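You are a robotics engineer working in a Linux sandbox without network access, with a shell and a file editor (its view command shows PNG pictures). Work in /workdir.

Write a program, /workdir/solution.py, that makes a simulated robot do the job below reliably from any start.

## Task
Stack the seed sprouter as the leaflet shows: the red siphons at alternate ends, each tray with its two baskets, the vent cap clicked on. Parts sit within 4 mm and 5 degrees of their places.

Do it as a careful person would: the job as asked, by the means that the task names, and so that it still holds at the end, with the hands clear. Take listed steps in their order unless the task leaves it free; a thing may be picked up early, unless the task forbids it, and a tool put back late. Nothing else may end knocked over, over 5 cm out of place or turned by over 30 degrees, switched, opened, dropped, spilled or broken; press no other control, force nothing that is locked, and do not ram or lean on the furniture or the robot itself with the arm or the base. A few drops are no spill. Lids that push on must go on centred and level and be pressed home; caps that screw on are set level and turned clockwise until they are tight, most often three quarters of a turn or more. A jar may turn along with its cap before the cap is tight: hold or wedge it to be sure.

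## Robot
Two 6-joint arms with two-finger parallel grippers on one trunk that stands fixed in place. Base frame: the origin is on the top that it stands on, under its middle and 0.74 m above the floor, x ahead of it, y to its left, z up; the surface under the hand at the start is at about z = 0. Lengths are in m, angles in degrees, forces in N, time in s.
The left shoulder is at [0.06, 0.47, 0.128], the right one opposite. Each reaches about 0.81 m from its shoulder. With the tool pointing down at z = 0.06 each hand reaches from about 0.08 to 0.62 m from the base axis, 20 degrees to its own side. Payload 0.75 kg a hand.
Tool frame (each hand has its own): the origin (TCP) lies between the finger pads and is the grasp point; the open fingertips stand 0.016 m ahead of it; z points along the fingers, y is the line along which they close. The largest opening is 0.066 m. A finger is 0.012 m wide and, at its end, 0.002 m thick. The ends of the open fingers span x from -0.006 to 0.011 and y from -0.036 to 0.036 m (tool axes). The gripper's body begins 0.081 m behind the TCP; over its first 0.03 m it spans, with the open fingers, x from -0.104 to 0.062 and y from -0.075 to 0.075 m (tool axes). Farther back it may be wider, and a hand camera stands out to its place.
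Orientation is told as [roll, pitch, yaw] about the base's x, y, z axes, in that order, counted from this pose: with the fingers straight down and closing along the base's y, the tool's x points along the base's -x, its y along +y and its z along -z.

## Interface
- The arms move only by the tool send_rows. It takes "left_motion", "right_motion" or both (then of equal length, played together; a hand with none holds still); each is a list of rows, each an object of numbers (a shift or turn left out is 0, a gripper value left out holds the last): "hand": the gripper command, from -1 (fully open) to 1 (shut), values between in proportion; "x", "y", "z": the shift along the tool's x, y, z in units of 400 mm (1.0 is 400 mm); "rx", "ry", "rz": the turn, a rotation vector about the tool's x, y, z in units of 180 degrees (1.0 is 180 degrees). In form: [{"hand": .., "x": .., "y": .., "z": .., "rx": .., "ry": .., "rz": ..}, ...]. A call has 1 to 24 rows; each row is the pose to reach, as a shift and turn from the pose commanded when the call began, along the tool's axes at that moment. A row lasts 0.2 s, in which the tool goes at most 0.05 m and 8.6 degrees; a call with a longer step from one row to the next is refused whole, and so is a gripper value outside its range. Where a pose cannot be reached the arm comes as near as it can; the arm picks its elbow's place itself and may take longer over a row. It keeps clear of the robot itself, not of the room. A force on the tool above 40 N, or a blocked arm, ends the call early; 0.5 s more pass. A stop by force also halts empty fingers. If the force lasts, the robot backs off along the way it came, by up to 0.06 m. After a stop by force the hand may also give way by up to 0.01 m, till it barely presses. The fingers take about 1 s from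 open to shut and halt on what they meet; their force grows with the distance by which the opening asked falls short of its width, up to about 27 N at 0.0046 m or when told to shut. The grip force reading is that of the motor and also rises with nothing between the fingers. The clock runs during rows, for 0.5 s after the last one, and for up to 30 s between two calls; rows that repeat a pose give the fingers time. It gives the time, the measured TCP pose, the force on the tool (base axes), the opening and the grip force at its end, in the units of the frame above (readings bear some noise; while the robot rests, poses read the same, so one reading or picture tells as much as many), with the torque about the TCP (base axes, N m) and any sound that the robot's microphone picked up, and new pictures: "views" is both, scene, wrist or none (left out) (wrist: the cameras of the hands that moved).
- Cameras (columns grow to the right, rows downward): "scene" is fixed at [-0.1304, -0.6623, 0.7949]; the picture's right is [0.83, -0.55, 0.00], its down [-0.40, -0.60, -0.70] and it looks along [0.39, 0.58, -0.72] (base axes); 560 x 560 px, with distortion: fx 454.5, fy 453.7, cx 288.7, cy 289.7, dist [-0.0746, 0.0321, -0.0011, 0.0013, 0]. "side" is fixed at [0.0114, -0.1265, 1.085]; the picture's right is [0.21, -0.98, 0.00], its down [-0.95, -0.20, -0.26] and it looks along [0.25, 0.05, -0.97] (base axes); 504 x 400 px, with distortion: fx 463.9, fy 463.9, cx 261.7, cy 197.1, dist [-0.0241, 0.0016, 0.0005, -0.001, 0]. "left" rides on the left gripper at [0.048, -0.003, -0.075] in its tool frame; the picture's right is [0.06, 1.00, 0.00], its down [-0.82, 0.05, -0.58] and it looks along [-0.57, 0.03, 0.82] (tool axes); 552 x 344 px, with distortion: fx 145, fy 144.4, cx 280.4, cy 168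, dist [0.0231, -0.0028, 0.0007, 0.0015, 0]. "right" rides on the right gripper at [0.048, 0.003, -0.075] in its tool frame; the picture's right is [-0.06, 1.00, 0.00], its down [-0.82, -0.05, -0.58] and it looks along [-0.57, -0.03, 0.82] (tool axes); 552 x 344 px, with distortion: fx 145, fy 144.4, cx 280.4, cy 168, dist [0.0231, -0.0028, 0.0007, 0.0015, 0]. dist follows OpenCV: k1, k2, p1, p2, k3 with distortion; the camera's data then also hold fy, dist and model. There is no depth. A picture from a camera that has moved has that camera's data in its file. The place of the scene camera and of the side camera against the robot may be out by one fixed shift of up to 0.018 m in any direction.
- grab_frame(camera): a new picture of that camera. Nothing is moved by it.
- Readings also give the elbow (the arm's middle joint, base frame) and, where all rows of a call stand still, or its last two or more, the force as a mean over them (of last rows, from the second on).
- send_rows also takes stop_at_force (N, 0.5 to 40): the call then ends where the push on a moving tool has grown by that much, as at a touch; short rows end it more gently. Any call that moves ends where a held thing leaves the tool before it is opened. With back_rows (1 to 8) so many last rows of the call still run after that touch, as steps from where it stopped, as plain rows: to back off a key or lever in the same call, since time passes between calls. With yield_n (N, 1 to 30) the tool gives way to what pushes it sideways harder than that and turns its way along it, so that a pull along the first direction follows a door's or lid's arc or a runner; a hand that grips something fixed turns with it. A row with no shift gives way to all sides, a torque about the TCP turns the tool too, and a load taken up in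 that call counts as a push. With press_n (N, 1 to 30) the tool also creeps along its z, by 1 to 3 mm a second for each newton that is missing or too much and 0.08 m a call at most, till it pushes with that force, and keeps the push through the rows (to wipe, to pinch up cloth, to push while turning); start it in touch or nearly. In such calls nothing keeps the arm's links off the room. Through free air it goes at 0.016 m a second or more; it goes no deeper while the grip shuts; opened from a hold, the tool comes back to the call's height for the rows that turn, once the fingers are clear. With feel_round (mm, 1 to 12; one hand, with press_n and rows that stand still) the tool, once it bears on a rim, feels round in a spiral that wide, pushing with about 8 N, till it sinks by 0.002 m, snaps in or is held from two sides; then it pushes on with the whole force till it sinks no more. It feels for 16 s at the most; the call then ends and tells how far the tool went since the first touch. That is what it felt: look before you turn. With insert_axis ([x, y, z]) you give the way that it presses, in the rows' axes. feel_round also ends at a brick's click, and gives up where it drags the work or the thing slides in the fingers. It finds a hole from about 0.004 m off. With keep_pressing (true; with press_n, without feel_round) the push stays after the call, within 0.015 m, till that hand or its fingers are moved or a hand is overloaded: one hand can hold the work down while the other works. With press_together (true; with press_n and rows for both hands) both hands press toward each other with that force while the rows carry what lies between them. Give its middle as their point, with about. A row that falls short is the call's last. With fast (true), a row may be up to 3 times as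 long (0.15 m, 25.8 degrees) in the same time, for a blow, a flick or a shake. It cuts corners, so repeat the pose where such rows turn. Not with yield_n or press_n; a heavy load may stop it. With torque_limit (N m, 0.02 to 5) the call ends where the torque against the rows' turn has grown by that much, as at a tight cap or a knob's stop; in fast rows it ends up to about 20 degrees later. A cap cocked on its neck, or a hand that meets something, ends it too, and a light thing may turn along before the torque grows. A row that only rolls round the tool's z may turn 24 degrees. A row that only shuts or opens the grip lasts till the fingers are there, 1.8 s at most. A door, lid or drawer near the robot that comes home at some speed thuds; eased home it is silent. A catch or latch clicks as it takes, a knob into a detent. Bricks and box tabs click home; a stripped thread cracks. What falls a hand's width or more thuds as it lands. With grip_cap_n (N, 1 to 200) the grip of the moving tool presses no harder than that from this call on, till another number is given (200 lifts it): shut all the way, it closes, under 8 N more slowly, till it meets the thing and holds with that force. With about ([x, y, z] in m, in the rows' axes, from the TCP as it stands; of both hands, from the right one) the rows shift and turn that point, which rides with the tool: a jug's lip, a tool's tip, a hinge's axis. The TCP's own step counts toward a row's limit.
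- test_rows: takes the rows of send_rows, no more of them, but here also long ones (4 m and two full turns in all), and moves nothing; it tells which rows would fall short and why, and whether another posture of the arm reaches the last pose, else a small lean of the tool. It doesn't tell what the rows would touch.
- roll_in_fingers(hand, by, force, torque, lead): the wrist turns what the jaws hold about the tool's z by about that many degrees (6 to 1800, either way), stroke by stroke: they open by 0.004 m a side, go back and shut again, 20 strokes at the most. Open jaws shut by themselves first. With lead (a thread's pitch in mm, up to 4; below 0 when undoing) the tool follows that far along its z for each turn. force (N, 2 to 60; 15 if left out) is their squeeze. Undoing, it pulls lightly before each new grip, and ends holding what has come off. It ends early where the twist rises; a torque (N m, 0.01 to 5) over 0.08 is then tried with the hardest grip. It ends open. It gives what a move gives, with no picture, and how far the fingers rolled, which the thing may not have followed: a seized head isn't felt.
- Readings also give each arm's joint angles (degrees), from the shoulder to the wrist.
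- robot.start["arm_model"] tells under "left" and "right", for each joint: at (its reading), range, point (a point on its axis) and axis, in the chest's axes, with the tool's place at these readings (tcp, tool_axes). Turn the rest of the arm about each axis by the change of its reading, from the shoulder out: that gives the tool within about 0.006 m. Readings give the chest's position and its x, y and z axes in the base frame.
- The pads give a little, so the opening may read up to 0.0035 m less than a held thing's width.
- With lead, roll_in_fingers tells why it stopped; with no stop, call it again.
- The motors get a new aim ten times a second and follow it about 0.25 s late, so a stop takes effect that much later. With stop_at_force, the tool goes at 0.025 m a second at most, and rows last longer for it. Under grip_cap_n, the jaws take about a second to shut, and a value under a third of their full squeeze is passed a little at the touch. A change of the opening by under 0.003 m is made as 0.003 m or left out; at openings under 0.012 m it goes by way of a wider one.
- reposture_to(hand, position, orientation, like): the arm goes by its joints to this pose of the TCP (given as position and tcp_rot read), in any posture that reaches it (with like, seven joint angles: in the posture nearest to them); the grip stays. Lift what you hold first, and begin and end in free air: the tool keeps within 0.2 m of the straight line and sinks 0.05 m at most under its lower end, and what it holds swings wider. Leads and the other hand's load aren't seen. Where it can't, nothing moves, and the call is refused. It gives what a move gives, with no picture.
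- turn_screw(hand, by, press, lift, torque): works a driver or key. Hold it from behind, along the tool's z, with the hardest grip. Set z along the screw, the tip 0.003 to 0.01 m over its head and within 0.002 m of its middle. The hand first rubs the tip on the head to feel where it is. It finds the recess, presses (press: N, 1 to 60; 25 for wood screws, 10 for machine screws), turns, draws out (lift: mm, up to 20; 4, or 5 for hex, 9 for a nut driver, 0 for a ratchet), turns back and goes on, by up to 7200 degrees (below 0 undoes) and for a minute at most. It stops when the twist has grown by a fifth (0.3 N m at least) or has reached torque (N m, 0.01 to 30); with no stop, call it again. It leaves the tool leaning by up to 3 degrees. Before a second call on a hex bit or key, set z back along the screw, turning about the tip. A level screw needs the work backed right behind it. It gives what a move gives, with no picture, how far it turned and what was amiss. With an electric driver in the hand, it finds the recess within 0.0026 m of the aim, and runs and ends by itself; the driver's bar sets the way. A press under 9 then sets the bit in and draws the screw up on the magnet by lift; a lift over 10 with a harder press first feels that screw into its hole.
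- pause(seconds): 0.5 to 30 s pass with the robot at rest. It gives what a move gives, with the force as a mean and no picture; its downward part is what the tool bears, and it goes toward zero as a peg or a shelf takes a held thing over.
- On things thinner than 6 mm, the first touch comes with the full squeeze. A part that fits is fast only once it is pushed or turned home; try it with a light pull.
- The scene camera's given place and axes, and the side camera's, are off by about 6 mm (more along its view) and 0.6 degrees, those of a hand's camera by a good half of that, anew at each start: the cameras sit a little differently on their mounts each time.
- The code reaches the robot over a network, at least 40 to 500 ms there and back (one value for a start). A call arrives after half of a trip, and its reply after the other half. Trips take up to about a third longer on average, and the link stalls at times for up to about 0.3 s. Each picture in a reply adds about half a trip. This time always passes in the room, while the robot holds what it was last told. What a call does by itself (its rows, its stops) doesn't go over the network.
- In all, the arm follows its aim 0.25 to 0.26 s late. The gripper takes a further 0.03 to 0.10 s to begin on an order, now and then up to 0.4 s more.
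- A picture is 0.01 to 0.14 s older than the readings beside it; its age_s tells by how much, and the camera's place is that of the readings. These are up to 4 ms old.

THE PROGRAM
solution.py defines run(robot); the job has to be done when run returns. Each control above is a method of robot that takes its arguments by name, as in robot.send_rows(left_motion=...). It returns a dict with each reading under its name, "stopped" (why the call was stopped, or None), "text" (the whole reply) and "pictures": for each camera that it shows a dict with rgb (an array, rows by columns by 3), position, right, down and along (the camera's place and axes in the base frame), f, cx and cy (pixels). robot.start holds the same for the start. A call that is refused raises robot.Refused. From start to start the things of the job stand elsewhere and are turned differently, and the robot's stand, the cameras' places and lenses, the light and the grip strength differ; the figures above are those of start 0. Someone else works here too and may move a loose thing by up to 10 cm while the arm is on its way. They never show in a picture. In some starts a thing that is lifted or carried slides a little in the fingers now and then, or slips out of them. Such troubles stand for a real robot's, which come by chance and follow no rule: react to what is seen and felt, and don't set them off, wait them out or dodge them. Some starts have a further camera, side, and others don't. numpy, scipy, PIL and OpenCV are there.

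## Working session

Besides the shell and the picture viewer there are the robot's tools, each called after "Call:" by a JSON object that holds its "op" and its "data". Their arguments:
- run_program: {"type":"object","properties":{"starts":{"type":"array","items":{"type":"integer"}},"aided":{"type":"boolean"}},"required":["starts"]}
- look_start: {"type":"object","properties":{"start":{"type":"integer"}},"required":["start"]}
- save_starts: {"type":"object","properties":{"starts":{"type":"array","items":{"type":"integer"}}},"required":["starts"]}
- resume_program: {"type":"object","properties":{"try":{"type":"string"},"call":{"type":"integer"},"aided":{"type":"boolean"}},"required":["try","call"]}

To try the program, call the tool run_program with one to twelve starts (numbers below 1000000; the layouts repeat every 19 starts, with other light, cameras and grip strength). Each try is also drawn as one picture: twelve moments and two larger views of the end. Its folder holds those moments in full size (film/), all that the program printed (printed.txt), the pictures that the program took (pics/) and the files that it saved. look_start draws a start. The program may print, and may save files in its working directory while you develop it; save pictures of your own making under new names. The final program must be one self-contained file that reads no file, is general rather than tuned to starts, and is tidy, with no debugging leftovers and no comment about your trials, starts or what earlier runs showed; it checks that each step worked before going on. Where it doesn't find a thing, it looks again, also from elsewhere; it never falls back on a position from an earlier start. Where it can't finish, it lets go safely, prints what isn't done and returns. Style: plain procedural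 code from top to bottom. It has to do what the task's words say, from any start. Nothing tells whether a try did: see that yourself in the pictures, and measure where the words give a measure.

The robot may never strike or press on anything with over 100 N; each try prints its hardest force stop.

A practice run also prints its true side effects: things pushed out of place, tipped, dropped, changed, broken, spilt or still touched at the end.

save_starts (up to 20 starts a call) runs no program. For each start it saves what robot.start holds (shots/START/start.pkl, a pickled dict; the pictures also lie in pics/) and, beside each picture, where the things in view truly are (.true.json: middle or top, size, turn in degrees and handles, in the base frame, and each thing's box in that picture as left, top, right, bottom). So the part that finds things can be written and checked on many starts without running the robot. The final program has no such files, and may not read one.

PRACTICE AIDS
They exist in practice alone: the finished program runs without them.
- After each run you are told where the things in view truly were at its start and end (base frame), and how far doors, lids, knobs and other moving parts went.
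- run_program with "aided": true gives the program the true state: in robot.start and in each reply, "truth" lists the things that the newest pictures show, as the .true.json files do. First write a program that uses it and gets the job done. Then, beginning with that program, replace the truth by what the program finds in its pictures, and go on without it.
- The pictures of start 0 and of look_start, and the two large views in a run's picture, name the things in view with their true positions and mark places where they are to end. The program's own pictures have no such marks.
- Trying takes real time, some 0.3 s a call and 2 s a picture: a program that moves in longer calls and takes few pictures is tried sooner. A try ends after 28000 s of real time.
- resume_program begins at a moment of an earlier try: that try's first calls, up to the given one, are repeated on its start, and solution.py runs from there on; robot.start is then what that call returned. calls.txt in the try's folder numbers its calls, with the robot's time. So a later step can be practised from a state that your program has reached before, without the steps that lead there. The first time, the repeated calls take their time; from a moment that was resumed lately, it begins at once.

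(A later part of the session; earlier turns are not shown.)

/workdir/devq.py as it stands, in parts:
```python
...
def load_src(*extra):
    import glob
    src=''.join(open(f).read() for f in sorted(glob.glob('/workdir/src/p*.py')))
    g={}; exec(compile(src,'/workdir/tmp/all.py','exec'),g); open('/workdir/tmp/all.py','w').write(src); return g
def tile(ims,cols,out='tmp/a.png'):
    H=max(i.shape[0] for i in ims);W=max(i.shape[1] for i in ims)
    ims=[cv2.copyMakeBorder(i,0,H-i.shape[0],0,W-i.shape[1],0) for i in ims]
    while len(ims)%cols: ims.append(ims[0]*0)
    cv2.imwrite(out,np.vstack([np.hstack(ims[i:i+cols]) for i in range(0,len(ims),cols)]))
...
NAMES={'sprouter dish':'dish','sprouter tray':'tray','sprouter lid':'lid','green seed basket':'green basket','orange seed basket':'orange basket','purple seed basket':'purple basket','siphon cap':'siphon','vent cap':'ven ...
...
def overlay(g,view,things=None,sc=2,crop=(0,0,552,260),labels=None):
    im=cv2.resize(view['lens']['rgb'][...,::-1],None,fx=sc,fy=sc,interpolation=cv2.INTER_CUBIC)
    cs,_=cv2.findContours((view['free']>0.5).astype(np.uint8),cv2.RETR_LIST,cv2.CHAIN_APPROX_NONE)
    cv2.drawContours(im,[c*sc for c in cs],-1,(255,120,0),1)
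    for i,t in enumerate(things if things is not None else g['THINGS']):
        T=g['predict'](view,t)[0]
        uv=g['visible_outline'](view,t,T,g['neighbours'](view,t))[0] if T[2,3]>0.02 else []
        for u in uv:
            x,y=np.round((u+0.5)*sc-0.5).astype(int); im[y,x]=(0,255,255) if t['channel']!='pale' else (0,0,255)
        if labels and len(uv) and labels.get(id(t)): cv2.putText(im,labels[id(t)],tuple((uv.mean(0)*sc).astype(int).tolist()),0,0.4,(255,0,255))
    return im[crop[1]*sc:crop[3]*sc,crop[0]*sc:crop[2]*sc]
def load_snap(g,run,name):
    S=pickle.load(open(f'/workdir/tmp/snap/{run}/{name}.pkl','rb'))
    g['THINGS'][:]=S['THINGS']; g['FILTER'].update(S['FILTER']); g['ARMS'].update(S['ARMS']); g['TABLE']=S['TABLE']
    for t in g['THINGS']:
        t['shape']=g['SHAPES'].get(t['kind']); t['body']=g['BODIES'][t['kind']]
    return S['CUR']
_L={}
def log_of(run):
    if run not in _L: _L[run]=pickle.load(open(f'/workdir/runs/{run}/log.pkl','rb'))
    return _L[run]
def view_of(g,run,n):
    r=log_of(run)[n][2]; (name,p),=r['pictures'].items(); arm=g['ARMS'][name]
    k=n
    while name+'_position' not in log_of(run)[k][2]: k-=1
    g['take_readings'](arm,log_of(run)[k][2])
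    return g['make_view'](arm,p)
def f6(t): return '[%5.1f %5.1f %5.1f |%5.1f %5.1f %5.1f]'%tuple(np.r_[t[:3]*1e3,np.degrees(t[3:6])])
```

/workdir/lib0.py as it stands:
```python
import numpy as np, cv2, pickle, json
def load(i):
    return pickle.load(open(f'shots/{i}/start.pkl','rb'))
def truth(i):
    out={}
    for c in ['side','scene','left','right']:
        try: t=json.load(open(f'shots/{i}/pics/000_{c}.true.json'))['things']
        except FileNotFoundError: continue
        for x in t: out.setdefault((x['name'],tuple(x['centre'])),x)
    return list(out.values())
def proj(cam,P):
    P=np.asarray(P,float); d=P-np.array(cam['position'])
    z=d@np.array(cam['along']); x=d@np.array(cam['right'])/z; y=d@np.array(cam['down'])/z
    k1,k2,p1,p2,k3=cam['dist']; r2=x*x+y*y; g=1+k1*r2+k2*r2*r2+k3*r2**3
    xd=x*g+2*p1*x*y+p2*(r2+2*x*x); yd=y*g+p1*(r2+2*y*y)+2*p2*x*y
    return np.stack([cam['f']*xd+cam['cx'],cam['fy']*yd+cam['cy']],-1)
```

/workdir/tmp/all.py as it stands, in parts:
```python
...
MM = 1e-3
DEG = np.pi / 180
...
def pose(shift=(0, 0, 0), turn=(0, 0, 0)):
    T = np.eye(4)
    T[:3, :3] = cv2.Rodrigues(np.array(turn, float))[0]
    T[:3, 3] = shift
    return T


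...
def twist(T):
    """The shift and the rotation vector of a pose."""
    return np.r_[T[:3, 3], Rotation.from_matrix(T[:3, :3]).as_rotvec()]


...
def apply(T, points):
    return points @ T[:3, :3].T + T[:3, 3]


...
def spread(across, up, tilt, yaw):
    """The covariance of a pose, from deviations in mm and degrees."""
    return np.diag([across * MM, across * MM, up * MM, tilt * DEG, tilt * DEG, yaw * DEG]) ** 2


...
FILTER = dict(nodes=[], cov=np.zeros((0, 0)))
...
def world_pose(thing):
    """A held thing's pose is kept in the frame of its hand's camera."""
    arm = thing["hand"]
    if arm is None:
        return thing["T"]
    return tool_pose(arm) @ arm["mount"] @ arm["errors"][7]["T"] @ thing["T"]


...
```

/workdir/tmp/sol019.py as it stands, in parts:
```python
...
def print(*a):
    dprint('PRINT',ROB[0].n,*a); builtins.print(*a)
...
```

View /workdir/tmp/a.png

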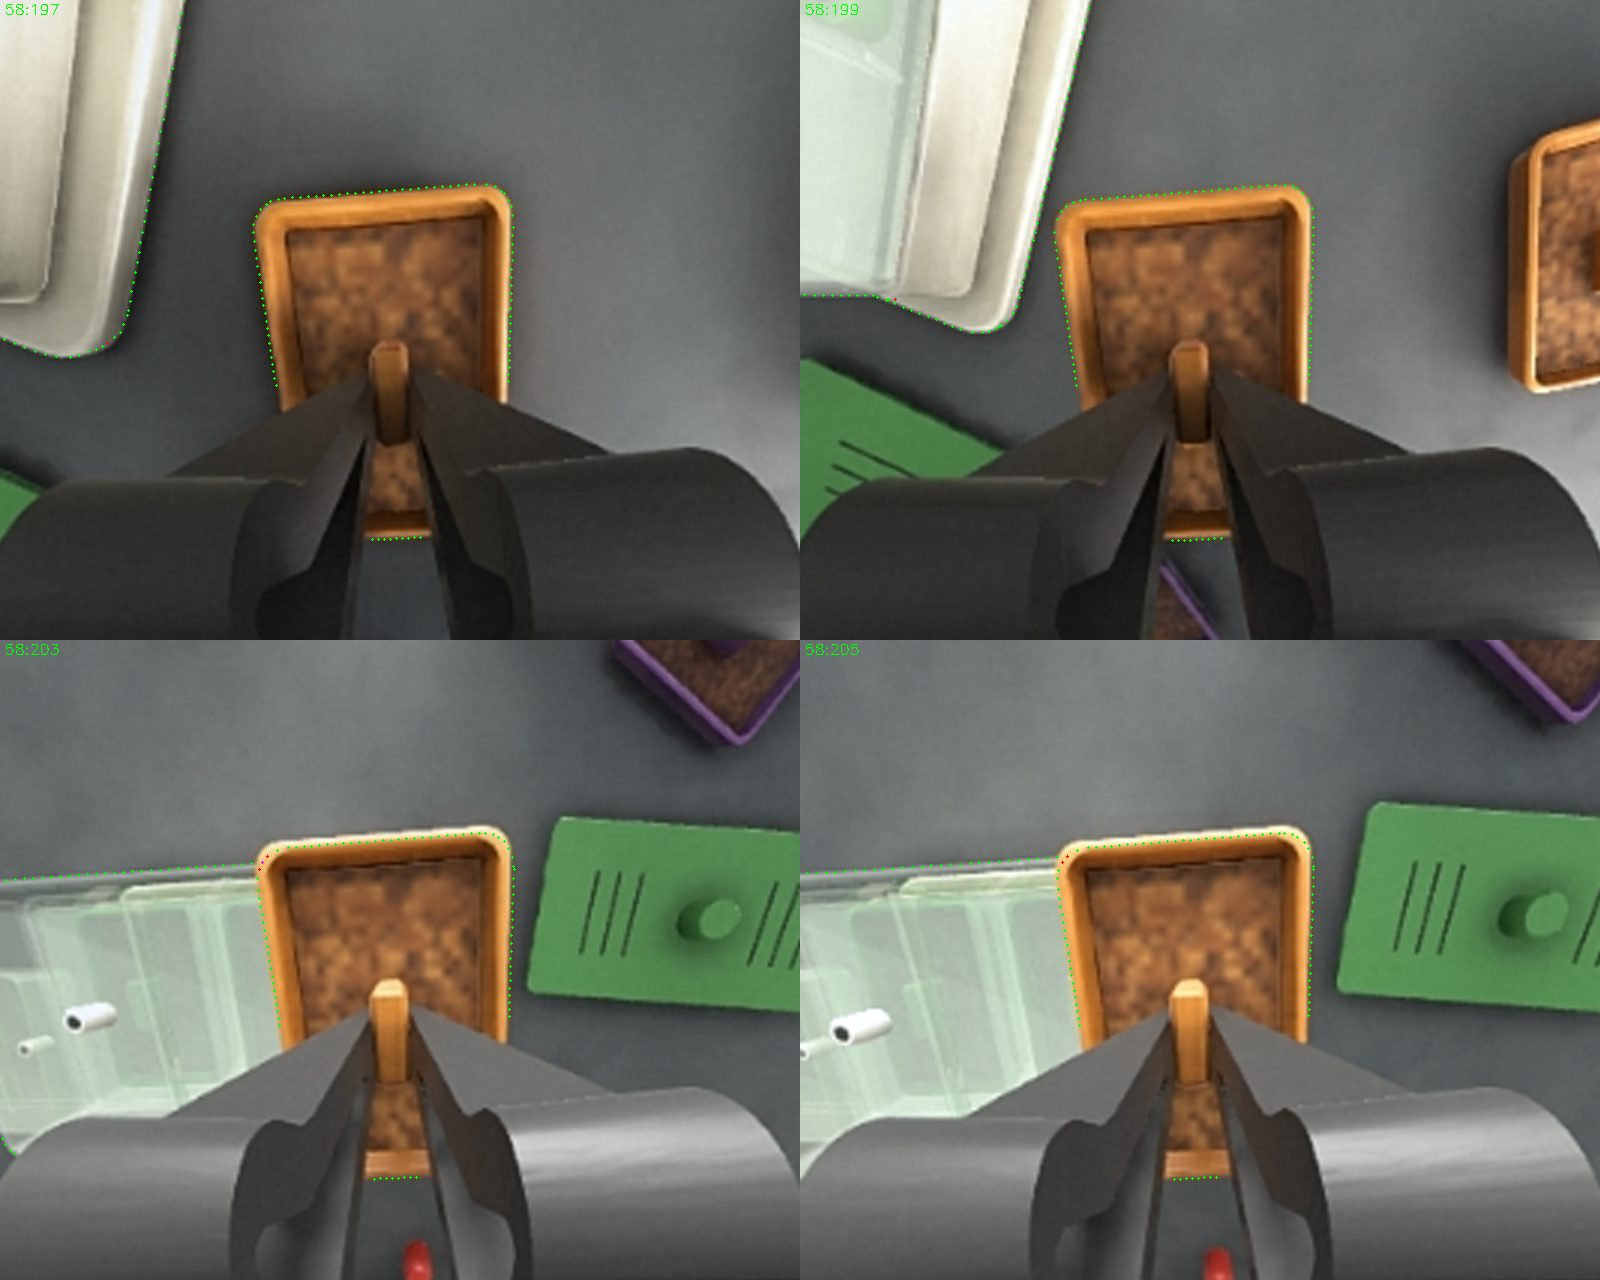

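```bash
cd /workdir && cat > w8.py <<'E'
# replays pick+place episodes (observer only) with the present source and a patch file; error of thing against base at the last free-air look
from devq import *
import glob,devq,collections,re,os,multiprocessing as mp
name=sys.argv[1]; kinds=sys.argv[2].split(',') if len(sys.argv)>2 else None
g=load_src()
if os.path.exists(f'tmp/patch_{name}.py'): exec(open(f'tmp/patch_{name}.py').read(),g)
globals().update({k:g[k] for k in 'MM DEG inv norm FILTER world_pose apply pose twist'.split()})
MID={'tray':23,'basket':15,'siphon':14.5,'lid':13.5,'cap':10,'dish':26}
class Done(Exception): pass
def mid(th): return apply(world_pose(th),np.array([0,0,MID[th['kind']]*MM]))
def trt(L,n,th):
    c=[t for t in L[n][2].get('truth',[]) if NAMES.get(t['name'])==th['sort']]
    return min(c,key=lambda t:norm(np.array(t['centre'])-mid(th))) if c else None
for f in 'travel glide settle set_grip rise reach hover swung'.split(): g[f]=lambda *a,**k:None
g['is_holding']=lambda arm:True
def stop(*a,**k): raise Done
g['dip']=stop
_look=g['look']; Q=[]; R=[]; S={}
def take_view(robot,arm): S['n']=Q.pop(0); return view_of(g,S['run'],S['n'])
g['take_view']=take_view
def look(robot,arm):
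    v=_look(robot,arm); p=S['plan']; h,base=p['thing'],p['base']; L=log_of(S['run']); n=S['n']
    r=dict(n=n,sup=h.get('fit') and h['fit']['support'],bsup=base.get('fit') and base['fit']['support'],edge=h.get('fit') and h['fit']['shift'][6],T=h['T'].copy())
    a,b=trt(L,n,h),trt(L,n,base)
    if a and b and h['hand']:
        e=mid(h)-mid(base)-(np.array(a['centre'])-b['centre'])
        fw=g['tool_pose'](arm)[:3,0]; r['err']=base['T'][:3,:3].T@e; r['errh']=g['upright'](0,0,0,np.arctan2(-fw[1],-fw[0]))[:3,:3].T@e
        r['tilt']=(g['tilt_of'](world_pose(h))/DEG,a['tilt'])
    R.append(r)
    if S.get('hook'): S['hook'](v,p,r)
    return v
g['look']=look
def episodes(run):
    eps=[]; free=False
    for l in open(f'runs/{run}/dbg.txt'):
        if l.startswith('PICK'): eps.append(dict(sort=l[5:].split('[')[0].strip(),call=int(l.split('call')[1].split()[0]),looks=[],ok=False)); free=True
        if l.startswith('PRINT') or 'PLACE on table' in l: free=False
        if ' dip ' in l and free: free=False; eps[-1]['ok']=True
        m=re.match(r'\s+look (\d+) ',l)
        if m and free: eps[-1]['looks'].append(int(m[1]))
    return [e for e in eps if e['ok'] and len(e['looks'])==6 and (not kinds or e['sort'].split()[-1] in kinds)]
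def play(run,e):
    C=load_snap(g,run,'look_%03d'%e['looks'][0]); plan=C['plan']; S.update(run=run,plan=plan); Q[:]=e['looks']; R.clear()
    try: g['pick'](None,plan); g['place'](None,plan)
    except Done: why='ok'
    except (g['Trouble'],IndexError) as t: why=str(t)
    return dict(run=run,sort=e['sort'],kind=plan['thing']['kind'],why=why,rec=list(R),key=plan['key'])
def do(run):
    devq._L.clear()
    return [play(run,e) for e in episodes(run)]
if __name__=='__main__':
    runs=[r for r in sorted(os.listdir('tmp/snap')) if not r.startswith('015')]
    with mp.Pool(2) as P: out=sum(P.map(do,runs,1),[])
    pickle.dump(out,open(f'tmp/w8_{name}.pkl','wb'))
E
cat > w9.py <<'E'
import pickle,numpy as np,collections,sys
np.set_printoptions(precision=2,suppress=True,linewidth=200)
for name in sys.argv[1:]:
    D=pickle.load(open(f'tmp/w8_{name}.pkl','rb')); S=collections.defaultdict(list); print('==',name,[(d['run'],d['rec'][-1]['n'],d['why']) for d in D if d['why']!='ok'])
    for d in D:
        r=d['rec'][-1]
        if 'err' in r and d['why']=='ok':
            for k in {d['kind'],d['sort']}-{'vent cap'}: S[k].append(np.r_[r['errh']*1e3,r['tilt'][0]-r['tilt'][1],r['sup'] or 0,r['bsup'] or 0,r['edge'] or 0])
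    for k in sorted(S):
        a=np.array(S[k]); e=np.hypot(a[:,0],a[:,1]); print('%-14s %3d'%(k,len(a)),'mean',a.mean(0)[:4],'sd',a.std(0)[:4],'lat rms %.2f p90 %.1f max %.1f'%(np.sqrt((e**2).mean()),np.percentile(e,90),e.max()),'sup %.2f <.6'%a[:,4].mean(),(a[:,4]<.6).sum(),'base %.2f'%a[:,5].mean(),(a[:,5]<.6).sum(),'edge %.2f'%a[:,6].mean())
E
export OMP_NUM_THREADS=1; time python w8.py base && python w9.py base
```

```text
== base [('017_start11', 201, 'the orange basket is not where it was'), ('017_start14', 337, 'the tray is not where it was'), ('018_start54', 154, 'the tray is not where it was'), ('018_start56', 371, 'the purple basket is not where it was'), ('019_start62', 305, 'the tray is not where it was')]
basket         175 mean [ 0.29 -0.03  0.35 -0.34] sd [1.5  1.4  1.17 0.93] lat rms 2.07 p90 3.3 max 6.2 sup 0.89 <.6 0 base 0.95 6 edge -0.23
cap             29 mean [-0.75  0.14  0.34 -0.3 ] sd [1.36 1.41 0.45 0.55] lat rms 2.10 p90 2.8 max 4.4 sup 0.98 <.6 0 base 0.95 0 edge 0.02
green basket    60 mean [ 0.28  0.21 -0.31 -0.27] sd [1.23 0.95 0.99 0.84] lat rms 1.59 p90 2.5 max 3.7 sup 0.91 <.6 0 base 0.94 2 edge -0.25
lid             29 mean [ 0.61 -0.34  0.91  0.1 ] sd [1.7  1.73 0.47 0.35] lat rms 2.53 p90 3.5 max 4.2 sup 0.94 <.6 0 base 0.17 24 edge -0.07
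orange basket   58 mean [ 0.55  0.1   0.29 -0.55] sd [1.76 1.3  0.93 1.06] lat rms 2.26 p90 3.8 max 6.2 sup 0.87 <.6 0 base 0.94 3 edge -0.12
purple basket   57 mean [ 0.04 -0.41  1.09 -0.21] sd [1.42 1.77 1.13 0.85] lat rms 2.31 p90 3.4 max 4.2 sup 0.89 <.6 0 base 0.97 1 edge -0.32
siphon          86 mean [ 0.22  0.05  0.47 -0.09] sd [1.31 1.18 0.86 1.55] lat rms 1.78 p90 2.6 max 3.9 sup 0.98 <.6 0 base 0.77 23 edge -0.34
tray            89 mean [-0.14  0.18 -0.17 -0.16] sd [1.13 1.39 0.78 0.45] lat rms 1.81 p90 2.7 max 3.8 sup 0.91 <.6 1 base 0.60 35 edge -0.04
real	6m58.770s
user	12m0.730s
sys	0m7.348s
```

```bash
cd /workdir && python - <<'E'
import pickle,numpy as np,collections
np.set_printoptions(precision=1,suppress=True,linewidth=250)
D=pickle.load(open('tmp/w8_base.pkl','rb'))
by=collections.defaultdict(list)
for d in D:
    if d['why']=='ok' and 'err' in d['rec'][-1]: by[d['run']].append(d)
for run,ds in list(by.items()):
    print(run,' '.join('%s%s(%4.1f,%4.1f)'%(d['kind'][0],d['key'][0][0].upper(),*(d['rec'][-1]['err'][:2]*1e3)) for d in ds))
a=np.array([np.r_[d['rec'][-1]['err'],d['rec'][-2]['err']] for ds in by.values() for d in ds if 'err' in d['rec'][-2]])*1e3
print((a[:,:3]-a[:,3:]).std(0))
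E
```

```text
016_start10 tL( 0.9,-0.7) bL(-0.0,-0.2) bL( 0.2,-0.4) sL(-1.5, 1.2) tR(-1.7,-0.4) bR(-1.7,-0.7) bL(-0.2,-0.3) sL( 0.2,-0.4) tL( 0.3,-0.9) bL(-1.0,-0.0) bR( 0.9,-3.3) sL( 0.4, 0.2) lR(-2.6,-2.2) cL(-1.0,-1.3)
016_start2 tL( 0.9, 0.2) bL(-1.2, 0.4) bL( 0.8, 0.2) sR( 1.5, 0.3) tR( 1.2, 0.9) bR(-1.2,-1.5) bL(-0.2,-0.1) sL( 0.8, 1.8) tL( 2.0,-0.9) bR( 1.6,-0.3) bR( 0.2, 0.6) sR( 0.8, 0.0) lR( 1.3, 1.5) cR( 0.2, 2.3)
016_start3 tL( 1.9, 0.7) bL(-0.4,-1.2) bL(-0.6, 0.7) sR(-2.6,-1.4) tR( 0.1, 0.2) bR(-0.2,-0.9) bL(-1.9,-0.5) sL( 0.2,-1.0) tL( 1.1, 0.1) bR(-1.9,-1.3) bR(-0.9,-3.0) sR(-2.2,-0.6) lR( 0.4,-2.1) cR(-0.7,-1.8)
016_start4 tL( 0.8, 0.3) bL(-0.7,-0.9) bL( 0.5,-1.6) sR( 1.4, 0.5) tR( 2.6, 0.1) bL( 2.2, 2.1) bR(-4.1, 0.5) sL( 0.4, 0.7) tL( 0.4, 0.5) bR( 2.8, 0.2) bR( 2.0,-0.3) sR( 0.5,-0.1) lR( 2.0,-1.6) cR( 0.6, 2.1)
016_start6 tL( 2.1,-0.2) bL(-0.3,-0.5) bL(-0.2,-1.3) sR(-2.1, 1.9) tR(-2.6,-1.7) bR( 2.8, 1.3) bL( 0.4,-1.1) sL(-2.5,-1.1) tL(-0.1, 1.8) bR(-4.2,-0.6) bR(-3.9,-0.6) sR(-1.8, 0.4) lR(-3.3,-1.0) cR(-0.9,-0.3)
016_start7 tL( 1.9, 0.6) bL( 0.3,-0.3) bL( 0.7, 0.2) sR( 1.1, 0.2) tR(-1.1, 0.4) tR( 0.1, 2.8) bR( 0.2,-1.0) bL(-1.1, 1.0) sL(-0.2, 0.4) tL(-0.5, 0.7) bR( 2.7, 1.6) bR(-1.1, 3.1) sR(-0.5,-1.2) lR(-1.0, 0.2) cR( 0.6,-2.4)
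016_start8 tL( 0.7,-0.2) bL(-0.8,-2.9) bL(-1.8,-3.2) sR( 3.3, 0.1) tR( 1.6, 2.5) bL( 1.0, 0.7) bR( 1.0,-2.5) sL(-0.2, 2.6) tL(-0.5, 0.0) bR(-1.4, 1.6) bR( 0.7, 1.2) sR( 2.1, 0.7) lR( 1.0, 1.5) cR( 0.8, 0.5)
016_start9 tL( 1.6, 1.5) bL(-1.3, 3.4) bL(-0.6, 1.6) sR(-0.9,-2.1) tL( 0.2, 1.4) bR(-0.6, 0.3) bL(-0.3,-0.1) sL( 0.5,-0.9) tR(-1.6, 2.6) bR(-0.3,-1.5) bR( 1.3,-2.4) sR( 0.4,-1.9) lR( 0.9,-2.4) cR(-0.2,-0.9)
017_start11 tL(-0.2, 0.5) bL(-0.0, 0.2) bL( 0.9,-3.4) sR(-1.5, 0.5) tR( 0.6, 0.7) bL(-1.4, 3.4) sL( 0.4,-0.2) tL(-0.5, 1.1) bR(-2.1, 0.7) bR(-0.8, 0.8) sR(-1.1, 0.8) lR(-1.3,-1.2) cR(-2.2, 2.2)
017_start12 tL( 0.7,-2.6) bL(-0.5, 0.0) bL(-0.8,-1.0) sL(-0.4,-1.3) tR(-2.4, 1.0) bR( 2.3,-0.6) bL(-0.4, 1.4) sL(-0.2, 0.4) tL(-0.6, 1.6) bR( 0.6, 1.5) bR(-2.8, 1.3) sR(-0.2, 1.8) lR(-1.3,-0.2) cR( 1.7, 1.2)
017_start13 tL( 1.5,-1.0) bL( 2.1, 0.1) bL( 1.2,-2.3) sR(-1.9,-3.3) tR(-0.4, 0.1) bR( 0.1, 1.0) bL(-1.6, 1.8) sL(-0.9,-1.8) tL(-1.5,-0.1) bR(-2.5,-0.2) bR(-4.0,-0.1) sR(-0.5, 0.6) lR(-1.0,-1.3) cL(-1.7, 0.1)
017_start14 tL( 0.8,-1.2) bL(-1.0,-0.8) bR( 0.4, 2.0) sR( 0.6,-0.5) tR( 0.3, 2.7) bR(-1.1,-0.8) bR( 0.1,-0.8) sR(-0.7,-0.4) bR(-0.8,-0.8) bR(-1.0,-0.3) sR( 1.4, 1.0) lR( 0.5, 2.6) cR(-1.1, 4.3)
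017_start15 tL( 0.5,-0.2) bL(-0.7,-0.7) bL( 2.0,-1.4) sR(-0.7,-0.4) tR(-1.3,-1.2) bR( 1.8, 2.9) bL( 0.1, 0.7) sL(-1.1,-1.0) tL(-1.4, 0.8) bR(-1.6,-1.3) bR(-3.6,-1.1) sR(-2.0, 0.3) lR(-1.9,-0.8) cR(-2.5,-0.3)
017_start16 tL( 0.1,-0.3) bL( 0.5,-0.3) bL( 0.1,-0.4) sR(-2.1, 0.0) tR(-1.8, 1.8) bR( 1.4,-0.2) bL(-1.4,-0.4) sL(-1.0, 1.2) tL(-1.1, 0.9) bR(-1.7,-0.9) bR(-3.4, 0.1) sL(-0.1,-1.8) lR(-2.0,-1.8) cL( 0.4,-0.4)
017_start18 tL( 2.3,-1.0) bL( 1.3,-2.1) bL( 2.2,-1.1) sR(-1.8, 2.2) tR(-0.2, 0.2) bL(-1.8,-0.2) bR(-0.1, 0.8) sL(-1.9,-0.3) tL(-1.6,-0.7) bR(-0.7, 0.9) bR(-2.6, 0.1) sR( 0.1, 2.5) lR(-2.1,-0.4) cR(-0.2, 0.7)
017_start19 tL( 0.8,-1.9) bL(-0.0,-0.4) bL(-0.2, 1.3) sR(-1.2,-2.7) tR(-0.4,-0.2) bR(-0.5, 1.3) bL(-0.6,-0.6) sR( 0.8, 1.5) tL( 0.8,-1.8) bR( 0.9,-0.1) bR( 0.5,-1.9) sL( 1.6, 0.4) lR( 1.8,-3.8) cR(-1.5,-1.6)
017_start20 tL(-0.8, 1.2) bL( 0.2, 0.1) bL(-0.1,-0.7) sL(-0.8, 1.4) tR( 0.5, 0.6) bR(-1.8, 2.0) bL( 0.9, 2.7) sL(-2.3,-0.6) tL(-0.8, 0.3) bL(-1.4,-0.5) bR( 1.1,-0.7) sL(-1.5, 0.2) lR( 2.6,-1.0) cL( 0.7, 0.6)
017_start24 tL( 2.2, 0.3) bL( 1.5,-0.4) bL( 1.0,-1.2) sR(-0.9,-1.2) tR(-3.6,-1.0) bR( 0.3, 0.9) bL( 0.1,-0.7) sL(-2.9,-2.6) tL(-0.5, 0.5) bR( 0.3, 0.7) bR(-2.3,-0.2) lR(-1.5,-1.1) cR(-2.3,-1.0)
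018_start52 tL( 0.1,-0.4) bL(-0.1,-1.3) bL( 0.0,-0.1) bR(-0.1, 0.2) sR(-0.4, 1.1) tR(-1.5,-0.0) bR( 0.4,-0.8) bR( 1.9, 1.5) sL(-0.7,-1.1) tR( 1.3,-1.7) bR(-2.1,-0.0) bR( 0.7, 0.2) sR(-0.3, 0.9) lR(-0.3,-3.2) cR(-2.3, 0.8)
018_start53 tL( 0.2, 2.2) bL(-0.3, 0.1) bL(-0.1, 2.8) sR(-0.3,-2.3) tR( 1.7,-1.6) bR(-2.4, 4.2) bL( 0.4, 0.8) sL( 1.0, 0.2) tL( 0.5,-1.9) bR(-0.0,-1.2) bR( 2.3,-1.9) sR(-0.8,-1.7) lR( 2.9,-2.8) cR( 2.5,-1.0)
018_start54 tL( 0.8,-1.7) bL( 0.1,-0.6) bL( 0.7,-0.2) sR( 2.2, 0.2) bR(-0.9, 2.1) bL(-1.0,-1.8) sL( 1.1,-1.2) tL( 0.4,-2.0) bR( 1.5,-1.3) bR( 0.1,-0.1) sL( 1.2, 1.1) lR( 0.2,-0.7) cL( 1.2, 0.5)
018_start56 tL( 0.4,-1.1) bL(-0.3, 0.3) bL( 1.3, 1.7) sR(-0.6, 0.6) tR(-0.1, 0.1) bR(-0.5,-0.6) bL( 0.4,-0.0) sL( 0.1,-2.0) tL( 1.2, 0.4) tL(-3.2,-0.1) bR(-2.5, 0.4) sR( 1.0, 1.5) lR(-1.5, 0.5) cR( 1.2, 1.4)
019_start57 tL(-0.0, 0.2) bL(-0.3, 1.1) bL(-1.1,-1.5) sR( 0.6,-0.2) tR(-0.3,-0.7) bR(-0.2, 0.1) bL( 0.8, 2.2) sL(-1.3, 0.8) tL( 0.2, 1.0) bR( 0.7, 1.9) bR(-0.2, 2.9) sL(-1.1,-0.6) lR( 1.7, 1.3) cR( 1.0, 0.2)
019_start58 tL( 1.9, 0.3) bL(-0.2, 1.0) bL(-0.1, 0.6) sL( 0.5, 0.8) tR( 1.1, 0.8) bR(-0.2, 6.2) bR(-0.1, 4.7) bL( 0.1, 0.1) sL(-1.2,-0.1) tL( 0.0, 0.0) bL( 0.1, 1.1) bR(-0.3, 0.2) sL(-0.9, 0.2) lR( 0.6,-2.8) cL(-2.5,-1.1)
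019_start59 tL(-0.7,-0.5) tL( 1.3, 0.3) tL( 0.2, 0.4) bL( 1.3,-1.1) bL(-0.7,-0.0) sR(-0.0,-0.4) tR(-2.1,-0.8) bR( 1.5,-0.9) bL(-0.4, 0.4) sL(-2.0,-0.3) tL(-1.5, 1.3) bR(-0.7, 0.2) bR(-2.6,-0.6) sR(-2.1, 0.8) lR(-1.3,-0.5) cR(-1.9,-0.7)
019_start60 tL(-0.4,-1.9) bL(-1.0,-1.8) bL(-0.7,-2.4) sR( 2.1, 1.0) tR(-0.4, 0.2) bR(-0.8,-0.0) bL(-0.1, 1.6) sL(-0.0, 0.4) tL(-0.4, 1.2) bR( 1.8, 0.7) bR( 0.8, 1.9) sR( 0.4, 0.2) lR( 0.3, 2.3) cR( 0.5, 2.9)
019_start61 tL( 1.6, 0.4) bL(-0.3, 0.9) bL( 0.5,-0.7) sR( 1.3, 0.1) tR( 3.2,-0.2) tR( 3.8,-0.5) bR(-2.7, 3.2) bL( 0.5,-0.1) sL( 1.6,-1.0) tL( 1.2, 0.1) bR( 2.8, 0.2) bR( 3.0,-0.6) sR( 0.5,-0.1) lR( 2.5,-0.3) cR( 0.3, 2.1)
019_start62 tL( 0.9, 1.3) bL(-0.3,-0.5) bL( 0.3, 0.4) sR( 1.5,-0.3) tR( 1.5,-0.9) bR(-0.2, 4.1) bL( 2.8,-0.5) sL(-0.3,-0.7) bR(-0.5, 0.7) bR( 0.7,-3.3) sR(-1.5,-1.3) lR( 1.7,-3.3) cR( 0.9, 1.1)
019_start63 tL( 3.0, 0.9) bL( 1.6,-0.2) bL( 1.1, 0.9) bR(-0.3, 0.8) sR(-2.5, 0.5) tR(-1.4,-2.0) bR( 1.9, 1.2) bL( 1.3,-1.1) sL(-1.3,-0.1) tL(-1.5,-0.6) bR(-1.1,-0.6) bR(-2.1,-0.6) sR(-1.5,-0.0) lR(-1.8,-1.5) cR(-0.9,-0.0)
[0.5 0.5 0.8]
```

```bash
cd /workdir && cat > x1.py <<'E'
# free fit of base and held thing in one picture; relative position against truth
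from devq import *
import os
g=load_src()
if os.environ.get('P'): exec(open(f'tmp/patch_{os.environ["P"]}.py').read(),g)
globals().update({k:g[k] for k in 'MM DEG inv norm FILTER world_pose apply pose twist spread'.split()})
MID={'tray':23,'basket':15,'siphon':14.5,'lid':13.5,'cap':10,'dish':26}
def mid(th): return apply(world_pose(th),np.array([0,0,MID[th['kind']]*MM]))
def trt(L,n,th):
    c=[t for t in L[n][2].get('truth',[]) if NAMES.get(t['name'])==th['sort']]
    return min(c,key=lambda t:norm(np.array(t['centre'])-mid(th))) if c else None
for a in sys.argv[1:]:
  run,ns=a.split(':')
  for n in map(int,ns.split(',')):
    for mode in ('as is','base free','held free'):
        C=load_snap(g,run,'look_%03d'%n); v=view_of(g,run,n); h=C['thing']; b=C['place']['base']; L=log_of(run)
        if mode=='base free': g['loosen_node'](b,spread(5,5,3,3))
        if mode=='held free': g['loosen_node'](h,spread(5,5,1,3))
        B0=b['T'].copy(); H0=h['T'].copy()
        g['track'](v)
        e=mid(h)-mid(b)-(np.array(trt(L,n,h)['centre'])-trt(L,n,b)['centre'])
        print(run,n,'%-10s'%mode,'err',e*1e3,'base moved',f6(twist(inv(B0)@b['T'])),'held',f6(twist(inv(H0)@h['T'])),'edge %.2f %.2f'%(b['fit']['shift'][6],h['fit']['shift'][6]),'abs',(mid(b)-trt(L,n,b)['centre'])*1e3)
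E
python x1.py 017_start14:513,523 016_start4:509 019_start60:454 019_start58:205
```

```text
017_start14 513 as is      err [4.14 0.92 0.7 ] base moved [ -0.1  -0.1  -0.0 | -0.0  -0.0   0.1] held [  0.0  -0.0  -0.0 |  0.0  -0.0  -0.0] edge 0.19 0.00 abs [ 6.4   3.92 -1.41]
017_start14 513 base free  err [4.04 0.52 0.68] base moved [ -0.4  -0.2   0.0 | -0.9  -0.4   0.2] held [  0.0  -0.0  -0.0 |  0.0  -0.0  -0.0] edge 0.09 0.00 abs [ 6.51  4.32 -1.4 ]
017_start14 513 held free  err [4.1  0.96 0.63] base moved [ -0.1  -0.1  -0.0 | -0.0  -0.0   0.1] held [  0.1  -0.1  -0.1 |  0.0  -0.1  -0.7] edge 0.19 0.01 abs [ 6.4   3.92 -1.41]
017_start14 523 as is      err [ 2.92  0.67 -1.11] base moved [  0.1   0.0   0.0 | -0.0  -0.0  -0.0] held [  0.0  -0.0   0.0 |  0.0  -0.1   0.0] edge 0.25 0.03 abs [ 6.41  4.79 -0.41]
017_start14 523 base free  err [ 2.65  0.71 -1.  ] base moved [  0.2   0.2  -0.1 | -0.6  -0.0   0.0] held [  0.0  -0.0   0.0 |  0.0  -0.1   0.0] edge 0.17 0.03 abs [ 6.69  4.75 -0.51]
017_start14 523 held free  err [ 1.07 -0.05 -3.1 ] base moved [  0.1   0.0   0.0 | -0.0  -0.0  -0.0] held [  2.0  -0.2  -1.9 | -0.0   0.1   0.9] edge 0.25 -0.04 abs [ 6.41  4.79 -0.41]
016_start4 509 as is      err [ 2.1  -0.41 -0.1 ] base moved [  0.1   0.3   0.0 | -0.0  -0.0  -0.0] held [ -0.0  -0.0  -0.1 | -0.1   0.1  -0.0] edge -0.06 -0.04 abs [ 7.01 -0.92 -1.66]
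016_start4 509 base free  err [ 1.67 -0.08 -0.08] base moved [  0.5   0.7  -0.0 | -0.1   0.0  -0.0] held [ -0.0  -0.0  -0.1 | -0.1   0.1  -0.0] edge -0.07 -0.04 abs [ 7.45 -1.26 -1.68]
016_start4 509 held free  err [ 2.1  -0.6  -0.57] base moved [  0.1   0.3   0.0 | -0.0  -0.0  -0.0] held [ -0.2  -0.2  -0.5 | -0.2   0.4  -0.6] edge -0.06 0.05 abs [ 7.01 -0.92 -1.66]
019_start60 454 as is      err [ 2.91 -0.69  0.38] base moved [  0.1  -0.0   0.0 | -0.0  -0.0  -0.0] held [ -0.1   0.0   0.1 | -0.0   0.0  -0.0] edge 0.12 0.23 abs [-5.5   1.73 -1.21]
019_start60 454 base free  err [ 2.77 -0.77 -0.2 ] base moved [  0.0   0.1   0.6 | -0.3  -0.2  -0.0] held [ -0.1   0.0   0.1 | -0.0   0.0  -0.0] edge 0.01 0.23 abs [-5.36  1.81 -0.62]
019_start60 454 held free  err [ 2.89 -0.72  1.47] base moved [  0.1  -0.0   0.0 | -0.0  -0.0  -0.0] held [ -0.2   0.1   1.2 | -0.0   0.3  -2.1] edge 0.12 0.05 abs [-5.5   1.73 -1.21]
019_start58 205 as is      err [-6.18 -0.46 -0.55] base moved [  0.0   0.3   0.0 | -0.0  -0.0   0.1] held [ -0.0  -0.0  -0.0 | -0.1   0.2   0.0] edge 0.03 0.02 abs [11.53  1.16 -0.79]
019_start58 205 base free  err [-6.5  -0.44 -0.56] base moved [  0.0   0.1   0.0 | -0.0  -0.0   0.0] held [ -0.0  -0.0  -0.0 | -0.1   0.2   0.0] edge 0.21 0.02 abs [11.8   1.16 -0.79]
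019_start58 205 held free  err [-6.15 -0.54 -0.51] base moved [  0.0   0.3   0.0 | -0.0  -0.0   0.1] held [ -0.0  -0.0   0.0 | -0.2   0.6   0.1] edge 0.03 -0.02 abs [11.53  1.16 -0.79]
```

```bash
cd /workdir && python - <<'E'
from devq import *
np.set_printoptions(precision=0,suppress=True,linewidth=250)
g=load_src()
for run,n,col,r0,r1,ch in (('017_start14',513,330,66,84,'green'),('017_start14',513,200,128,146,'green'),('019_start58',203,270,78,96,'orange'),('019_start58',199,270,78,96,'orange'),('019_start58',203,280,192,206,'orange')):
    C=load_snap(g,run,'look_%03d'%n); v=view_of(g,run,n)
    print(run,n,'mat',v['mat'])
    raw=v['lens']['rgb'][r0:r1,col].astype(float); print(raw.T); print(v['channels'][ch][r0:r1,col])
E
```

```text
017_start14 513 mat 128.70868
[[109. 106. 107. 108. 108. 104. 103. 106. 104. 104. 101.  99.  97.  97.  95. 112. 160. 212.]
 [113. 110. 112. 113. 112. 108. 107. 108. 107. 108. 105. 102. 100. 100.  97. 114. 161. 213.]
 [112. 109. 109. 110. 109. 106. 106. 108. 105. 105. 102.  99.  97.  97.  94. 111. 157. 205.]]
[-1. -1. -1. -1. -1. -1. -1. -2. -1. -1. -1. -1. -1. -1. -1. -2. -2. -2.]
017_start14 513 mat 128.70868
[[107. 108. 107. 106. 107. 105. 106. 103. 105. 105. 106. 106. 108. 111. 108. 102.  99.  98.]
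 [178. 177. 177. 177. 178. 177. 177. 177. 178. 178. 178. 177. 179. 178. 168. 148. 127. 113.]
 [102. 101. 101. 103. 103. 101. 103.  98. 100. 102. 102. 102. 104. 106. 104. 101. 102. 103.]]
[42. 42. 42. 42. 42. 42. 42. 43. 43. 42. 42. 42. 41. 39. 34. 26. 15.  7.]
019_start58 203 mat 76.440636
[[117. 118. 119. 119. 120. 116. 118. 236. 250. 220. 188. 167. 147. 127. 115. 108.  95.  55.]
 [122. 122. 122. 121. 121. 116. 117. 227. 223. 170. 124. 101.  84.  67.  61.  59.  55.  22.]
 [119. 119. 119. 118. 118. 113. 111. 210. 184. 112.  62.  43.  32.  24.  22.  23.  24.   0.]]
[ -4.  -4.  -3.  -2.  -1.   0.   5.  14.  35.  67.  96. 109. 113. 111. 106.  98.  88.  80.]
019_start58 199 mat 76.440636
[[107. 106. 106. 106. 106. 109. 122. 170. 200. 229. 246. 251. 217. 200. 188. 175. 164.  96.]
 [110. 109. 108. 109. 109. 105. 101. 123. 133. 154. 168. 173. 138. 122. 114. 106. 103.  43.]
 [107. 106. 106. 106. 105.  98.  77.  75.  64.  73.  83.  88.  57.  46.  43.  42.  49.   3.]]
[ -3.  -3.  -3.  -3.  -0.  11.  41.  76. 101. 109. 108. 109. 119. 124. 122. 115. 107. 110.]
019_start58 203 mat 76.440636
[[176. 176. 175. 178. 179. 164. 134.  98.  79.  72.  69.  71.  72.  71.]
 [114. 113. 114. 119. 121. 111.  93.  78.  75.  75.  73.  75.  77.  75.]
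 [ 63.  63.  65.  71.  73.  66.  59.  59.  69.  73.  73.  74.  76.  75.]]
[92. 92. 90. 86. 84. 81. 67. 40. 12. -2. -6. -6. -7. -7.]
```

```bash
cd /workdir && python - <<'E'
from devq import *
np.set_printoptions(precision=0,suppress=True,linewidth=250)
g=load_src()
for run,n,col,r0,r1,ch in (('017_start14',513,367,102,122,'green'),('017_start14',513,228,12,34,'green'),('017_start14',523,380,120,140,'green')):
    C=load_snap(g,run,'look_%03d'%n); v=view_of(g,run,n)
    print(run,n,'mat',v['mat'])
    raw=v['lens']['rgb'][r0:r1,col].astype(float); print(raw.T); print(v['channels'][ch][r0:r1,col])
ims=[]
for run,n,box in (('017_start14',513,(330,85,400,145)),('019_start58',203,(230,75,300,135)),('017_start14',523,(330,85,400,145))):
    im=log_of(run)[n][2]['pictures']; im=list(im.values())[0]['rgb'][box[1]:box[3],box[0]:box[2],::-1]
    ims.append(cv2.resize(im,None,fx=8,fy=8,interpolation=cv2.INTER_NEAREST))
tile(ims,3)
E
```

```text
017_start14 513 mat 128.70868
[[115. 114. 116. 114. 114. 111. 110. 111. 110. 110. 109. 120. 136. 144. 133. 123. 121. 122. 119. 118.]
 [121. 121. 121. 119. 119. 116. 115. 116. 116. 118. 121. 143. 174. 196. 197. 195. 194. 194. 192. 192.]
 [119. 119. 119. 118. 119. 115. 115. 113. 113. 113. 110. 117. 132. 137. 125. 116. 113. 113. 110. 110.]]
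[-1. -1. -1. -1. -1. -1. -1. -1.  0.  1.  5. 12. 20. 27. 34. 39. 41. 41. 42. 42.]
017_start14 513 mat 128.70868
[[115. 118. 120. 121. 119. 118. 119. 120. 119. 117. 118. 129. 149. 159. 150. 136. 126. 129. 128. 130. 131. 129.]
 [122. 123. 125. 126. 125. 124. 125. 128. 125. 125. 134. 157. 191. 216. 216. 209. 201. 204. 203. 206. 205. 204.]
 [120. 123. 123. 125. 122. 120. 122. 125. 123. 118. 118. 128. 145. 152. 142. 128. 119. 121. 121. 123. 123. 123.]]
[-0. -1. -1. -1. -1. -0. -0. -0. -0.  2.  7. 14. 21. 27. 33. 38. 41. 41. 41. 41. 41. 41.]
017_start14 523 mat 128.70868
[[115. 112. 114. 113. 110. 110. 125. 145. 153. 145. 128. 121. 119. 119. 119. 120. 118. 117. 117. 117.]
 [122. 120. 121. 121. 119. 124. 150. 187. 210. 211. 200. 196. 196. 195. 196. 198. 195. 193. 193. 193.]
 [119. 118. 118. 117. 113. 114. 125. 144. 148. 136. 119. 113. 112. 111. 111. 112. 111. 110. 111. 111.]]
[-0. -0. -0.  1.  2.  6. 12. 20. 27. 34. 39. 42. 43. 43. 44. 44. 44. 43. 43. 43.]
```

View /workdir/tmp/a.png

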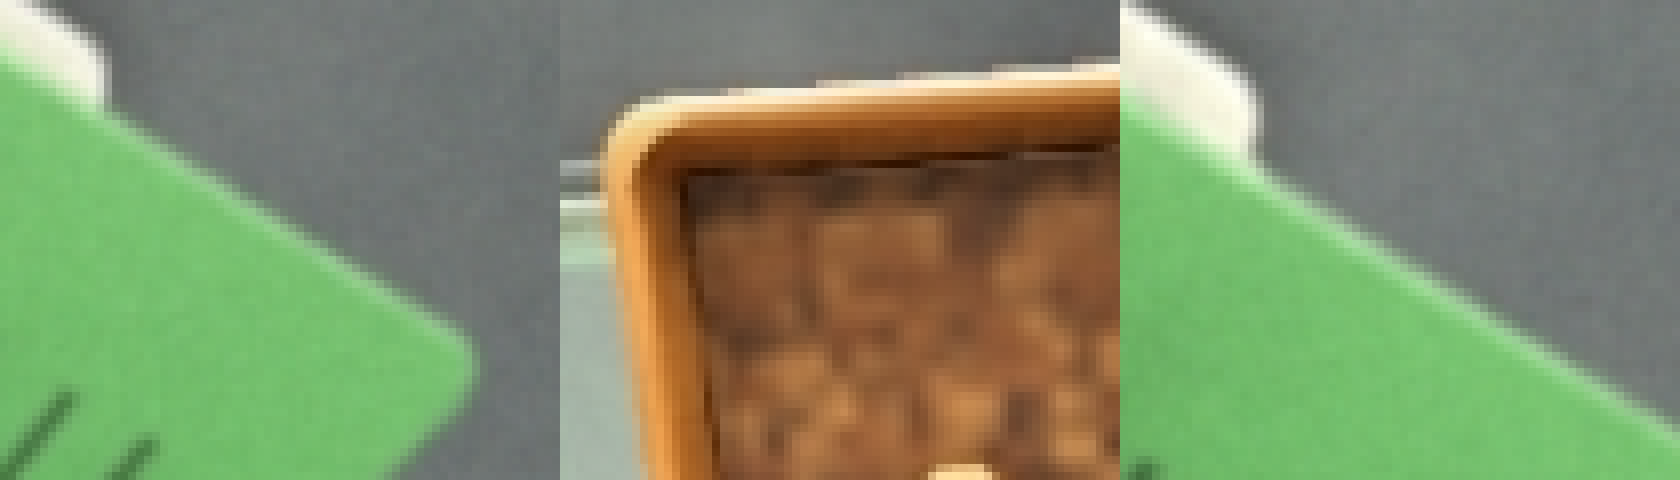

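```bash
cd /workdir && cat > x2.py <<'E'
# shows base outline as estimated (red) and as implied by truth relative to the held thing's estimate (cyan)
from devq import *
import os
g=load_src()
if os.environ.get('P'): exec(open(f'tmp/patch_{os.environ["P"]}.py').read(),g)
globals().update({k:g[k] for k in 'MM DEG inv norm FILTER world_pose apply pose twist spread'.split()})
MID={'tray':23,'basket':15,'siphon':14.5,'lid':13.5,'cap':10,'dish':26}
def mid(th): return apply(world_pose(th),np.array([0,0,MID[th['kind']]*MM]))
def trt(L,n,th):
    c=[t for t in L[n][2].get('truth',[]) if NAMES.get(t['name'])==th['sort']]
    return min(c,key=lambda t:norm(np.array(t['centre'])-mid(th))) if c else None
ims=[]
for a in sys.argv[1:]:
  run,ns=a.split(':')
  for n in map(int,ns.split(',')):
    C=load_snap(g,run,'look_%03d'%n); v=view_of(g,run,n); h=C['thing']; b=C['place']['base']; L=log_of(run)
    g['track'](v)
    e=mid(h)-mid(b)-(np.array(trt(L,n,h)['centre'])-trt(L,n,b)['centre'])
    print(run,n,h['sort'],'err',e*1e3,[(t['sort'],((mid(t)-trt(L,n,t)['centre'])*1e3).round(1).tolist(),round(t['fit']['support'],2)) for t in g['THINGS'] if t.get('fit') and trt(L,n,t)])
    sc=3; im=cv2.resize(v['lens']['rgb'][...,::-1],None,fx=sc,fy=sc,interpolation=cv2.INTER_CUBIC)
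    B=b['T'].copy()
    for T,col in ((B,(0,0,255)),(pose(e)@B,(255,255,0))):
        b['T']=T; uv=g['visible_outline'](v,b,g['predict'](v,b)[0],g['neighbours'](v,b))[0]
        for u in uv[::3]: cv2.circle(im,tuple(np.round((u+0.5)*sc-0.5).astype(int).tolist()),1,col,-1)
    im=im[60:660,250:1400].copy(); cv2.putText(im,run[9:]+':'+str(n),(4,14),0,0.5,(0,255,0)); ims.append(im)
tile(ims,1 if len(ims)<3 else 2)
E
python x2.py 019_start58:205 019_start62:216
```

```text
019_start58 205 orange basket err [-6.18 -0.46 -0.55] [('orange basket', [5.3, 0.7, -1.3], np.float64(0.94)), ('purple basket', [8.5, -0.7, 0.1], np.float64(0.94)), ('lid', [8.3, 0.8, -0.3], np.float64(0.79)), ('siphon', [10.8, 3.4, -0.5], np.float64(1.0)), ('purple basket', [6.7, -0.6, -0.0], np.float64(0.74)), ('tray', [13.7, 1.7, 0.0], np.float64(0.93)), ('tray', [11.5, 1.2, -0.8], np.float64(1.0))]
019_start62 216 orange basket err [-4.24 -0.52  0.73] [('orange basket', [2.7, -0.1, 0.2], np.float64(0.94)), ('purple basket', [6.3, 1.5, -0.0], np.float64(1.0)), ('lid', [6.8, 1.2, -0.4], np.float64(0.74)), ('purple basket', [6.8, 1.1, 0.1], np.float64(0.92)), ('dish', [6.5, 1.4, -0.0], np.float64(1.0)), ('tray', [6.9, 0.4, -0.5], np.float64(1.0))]
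```

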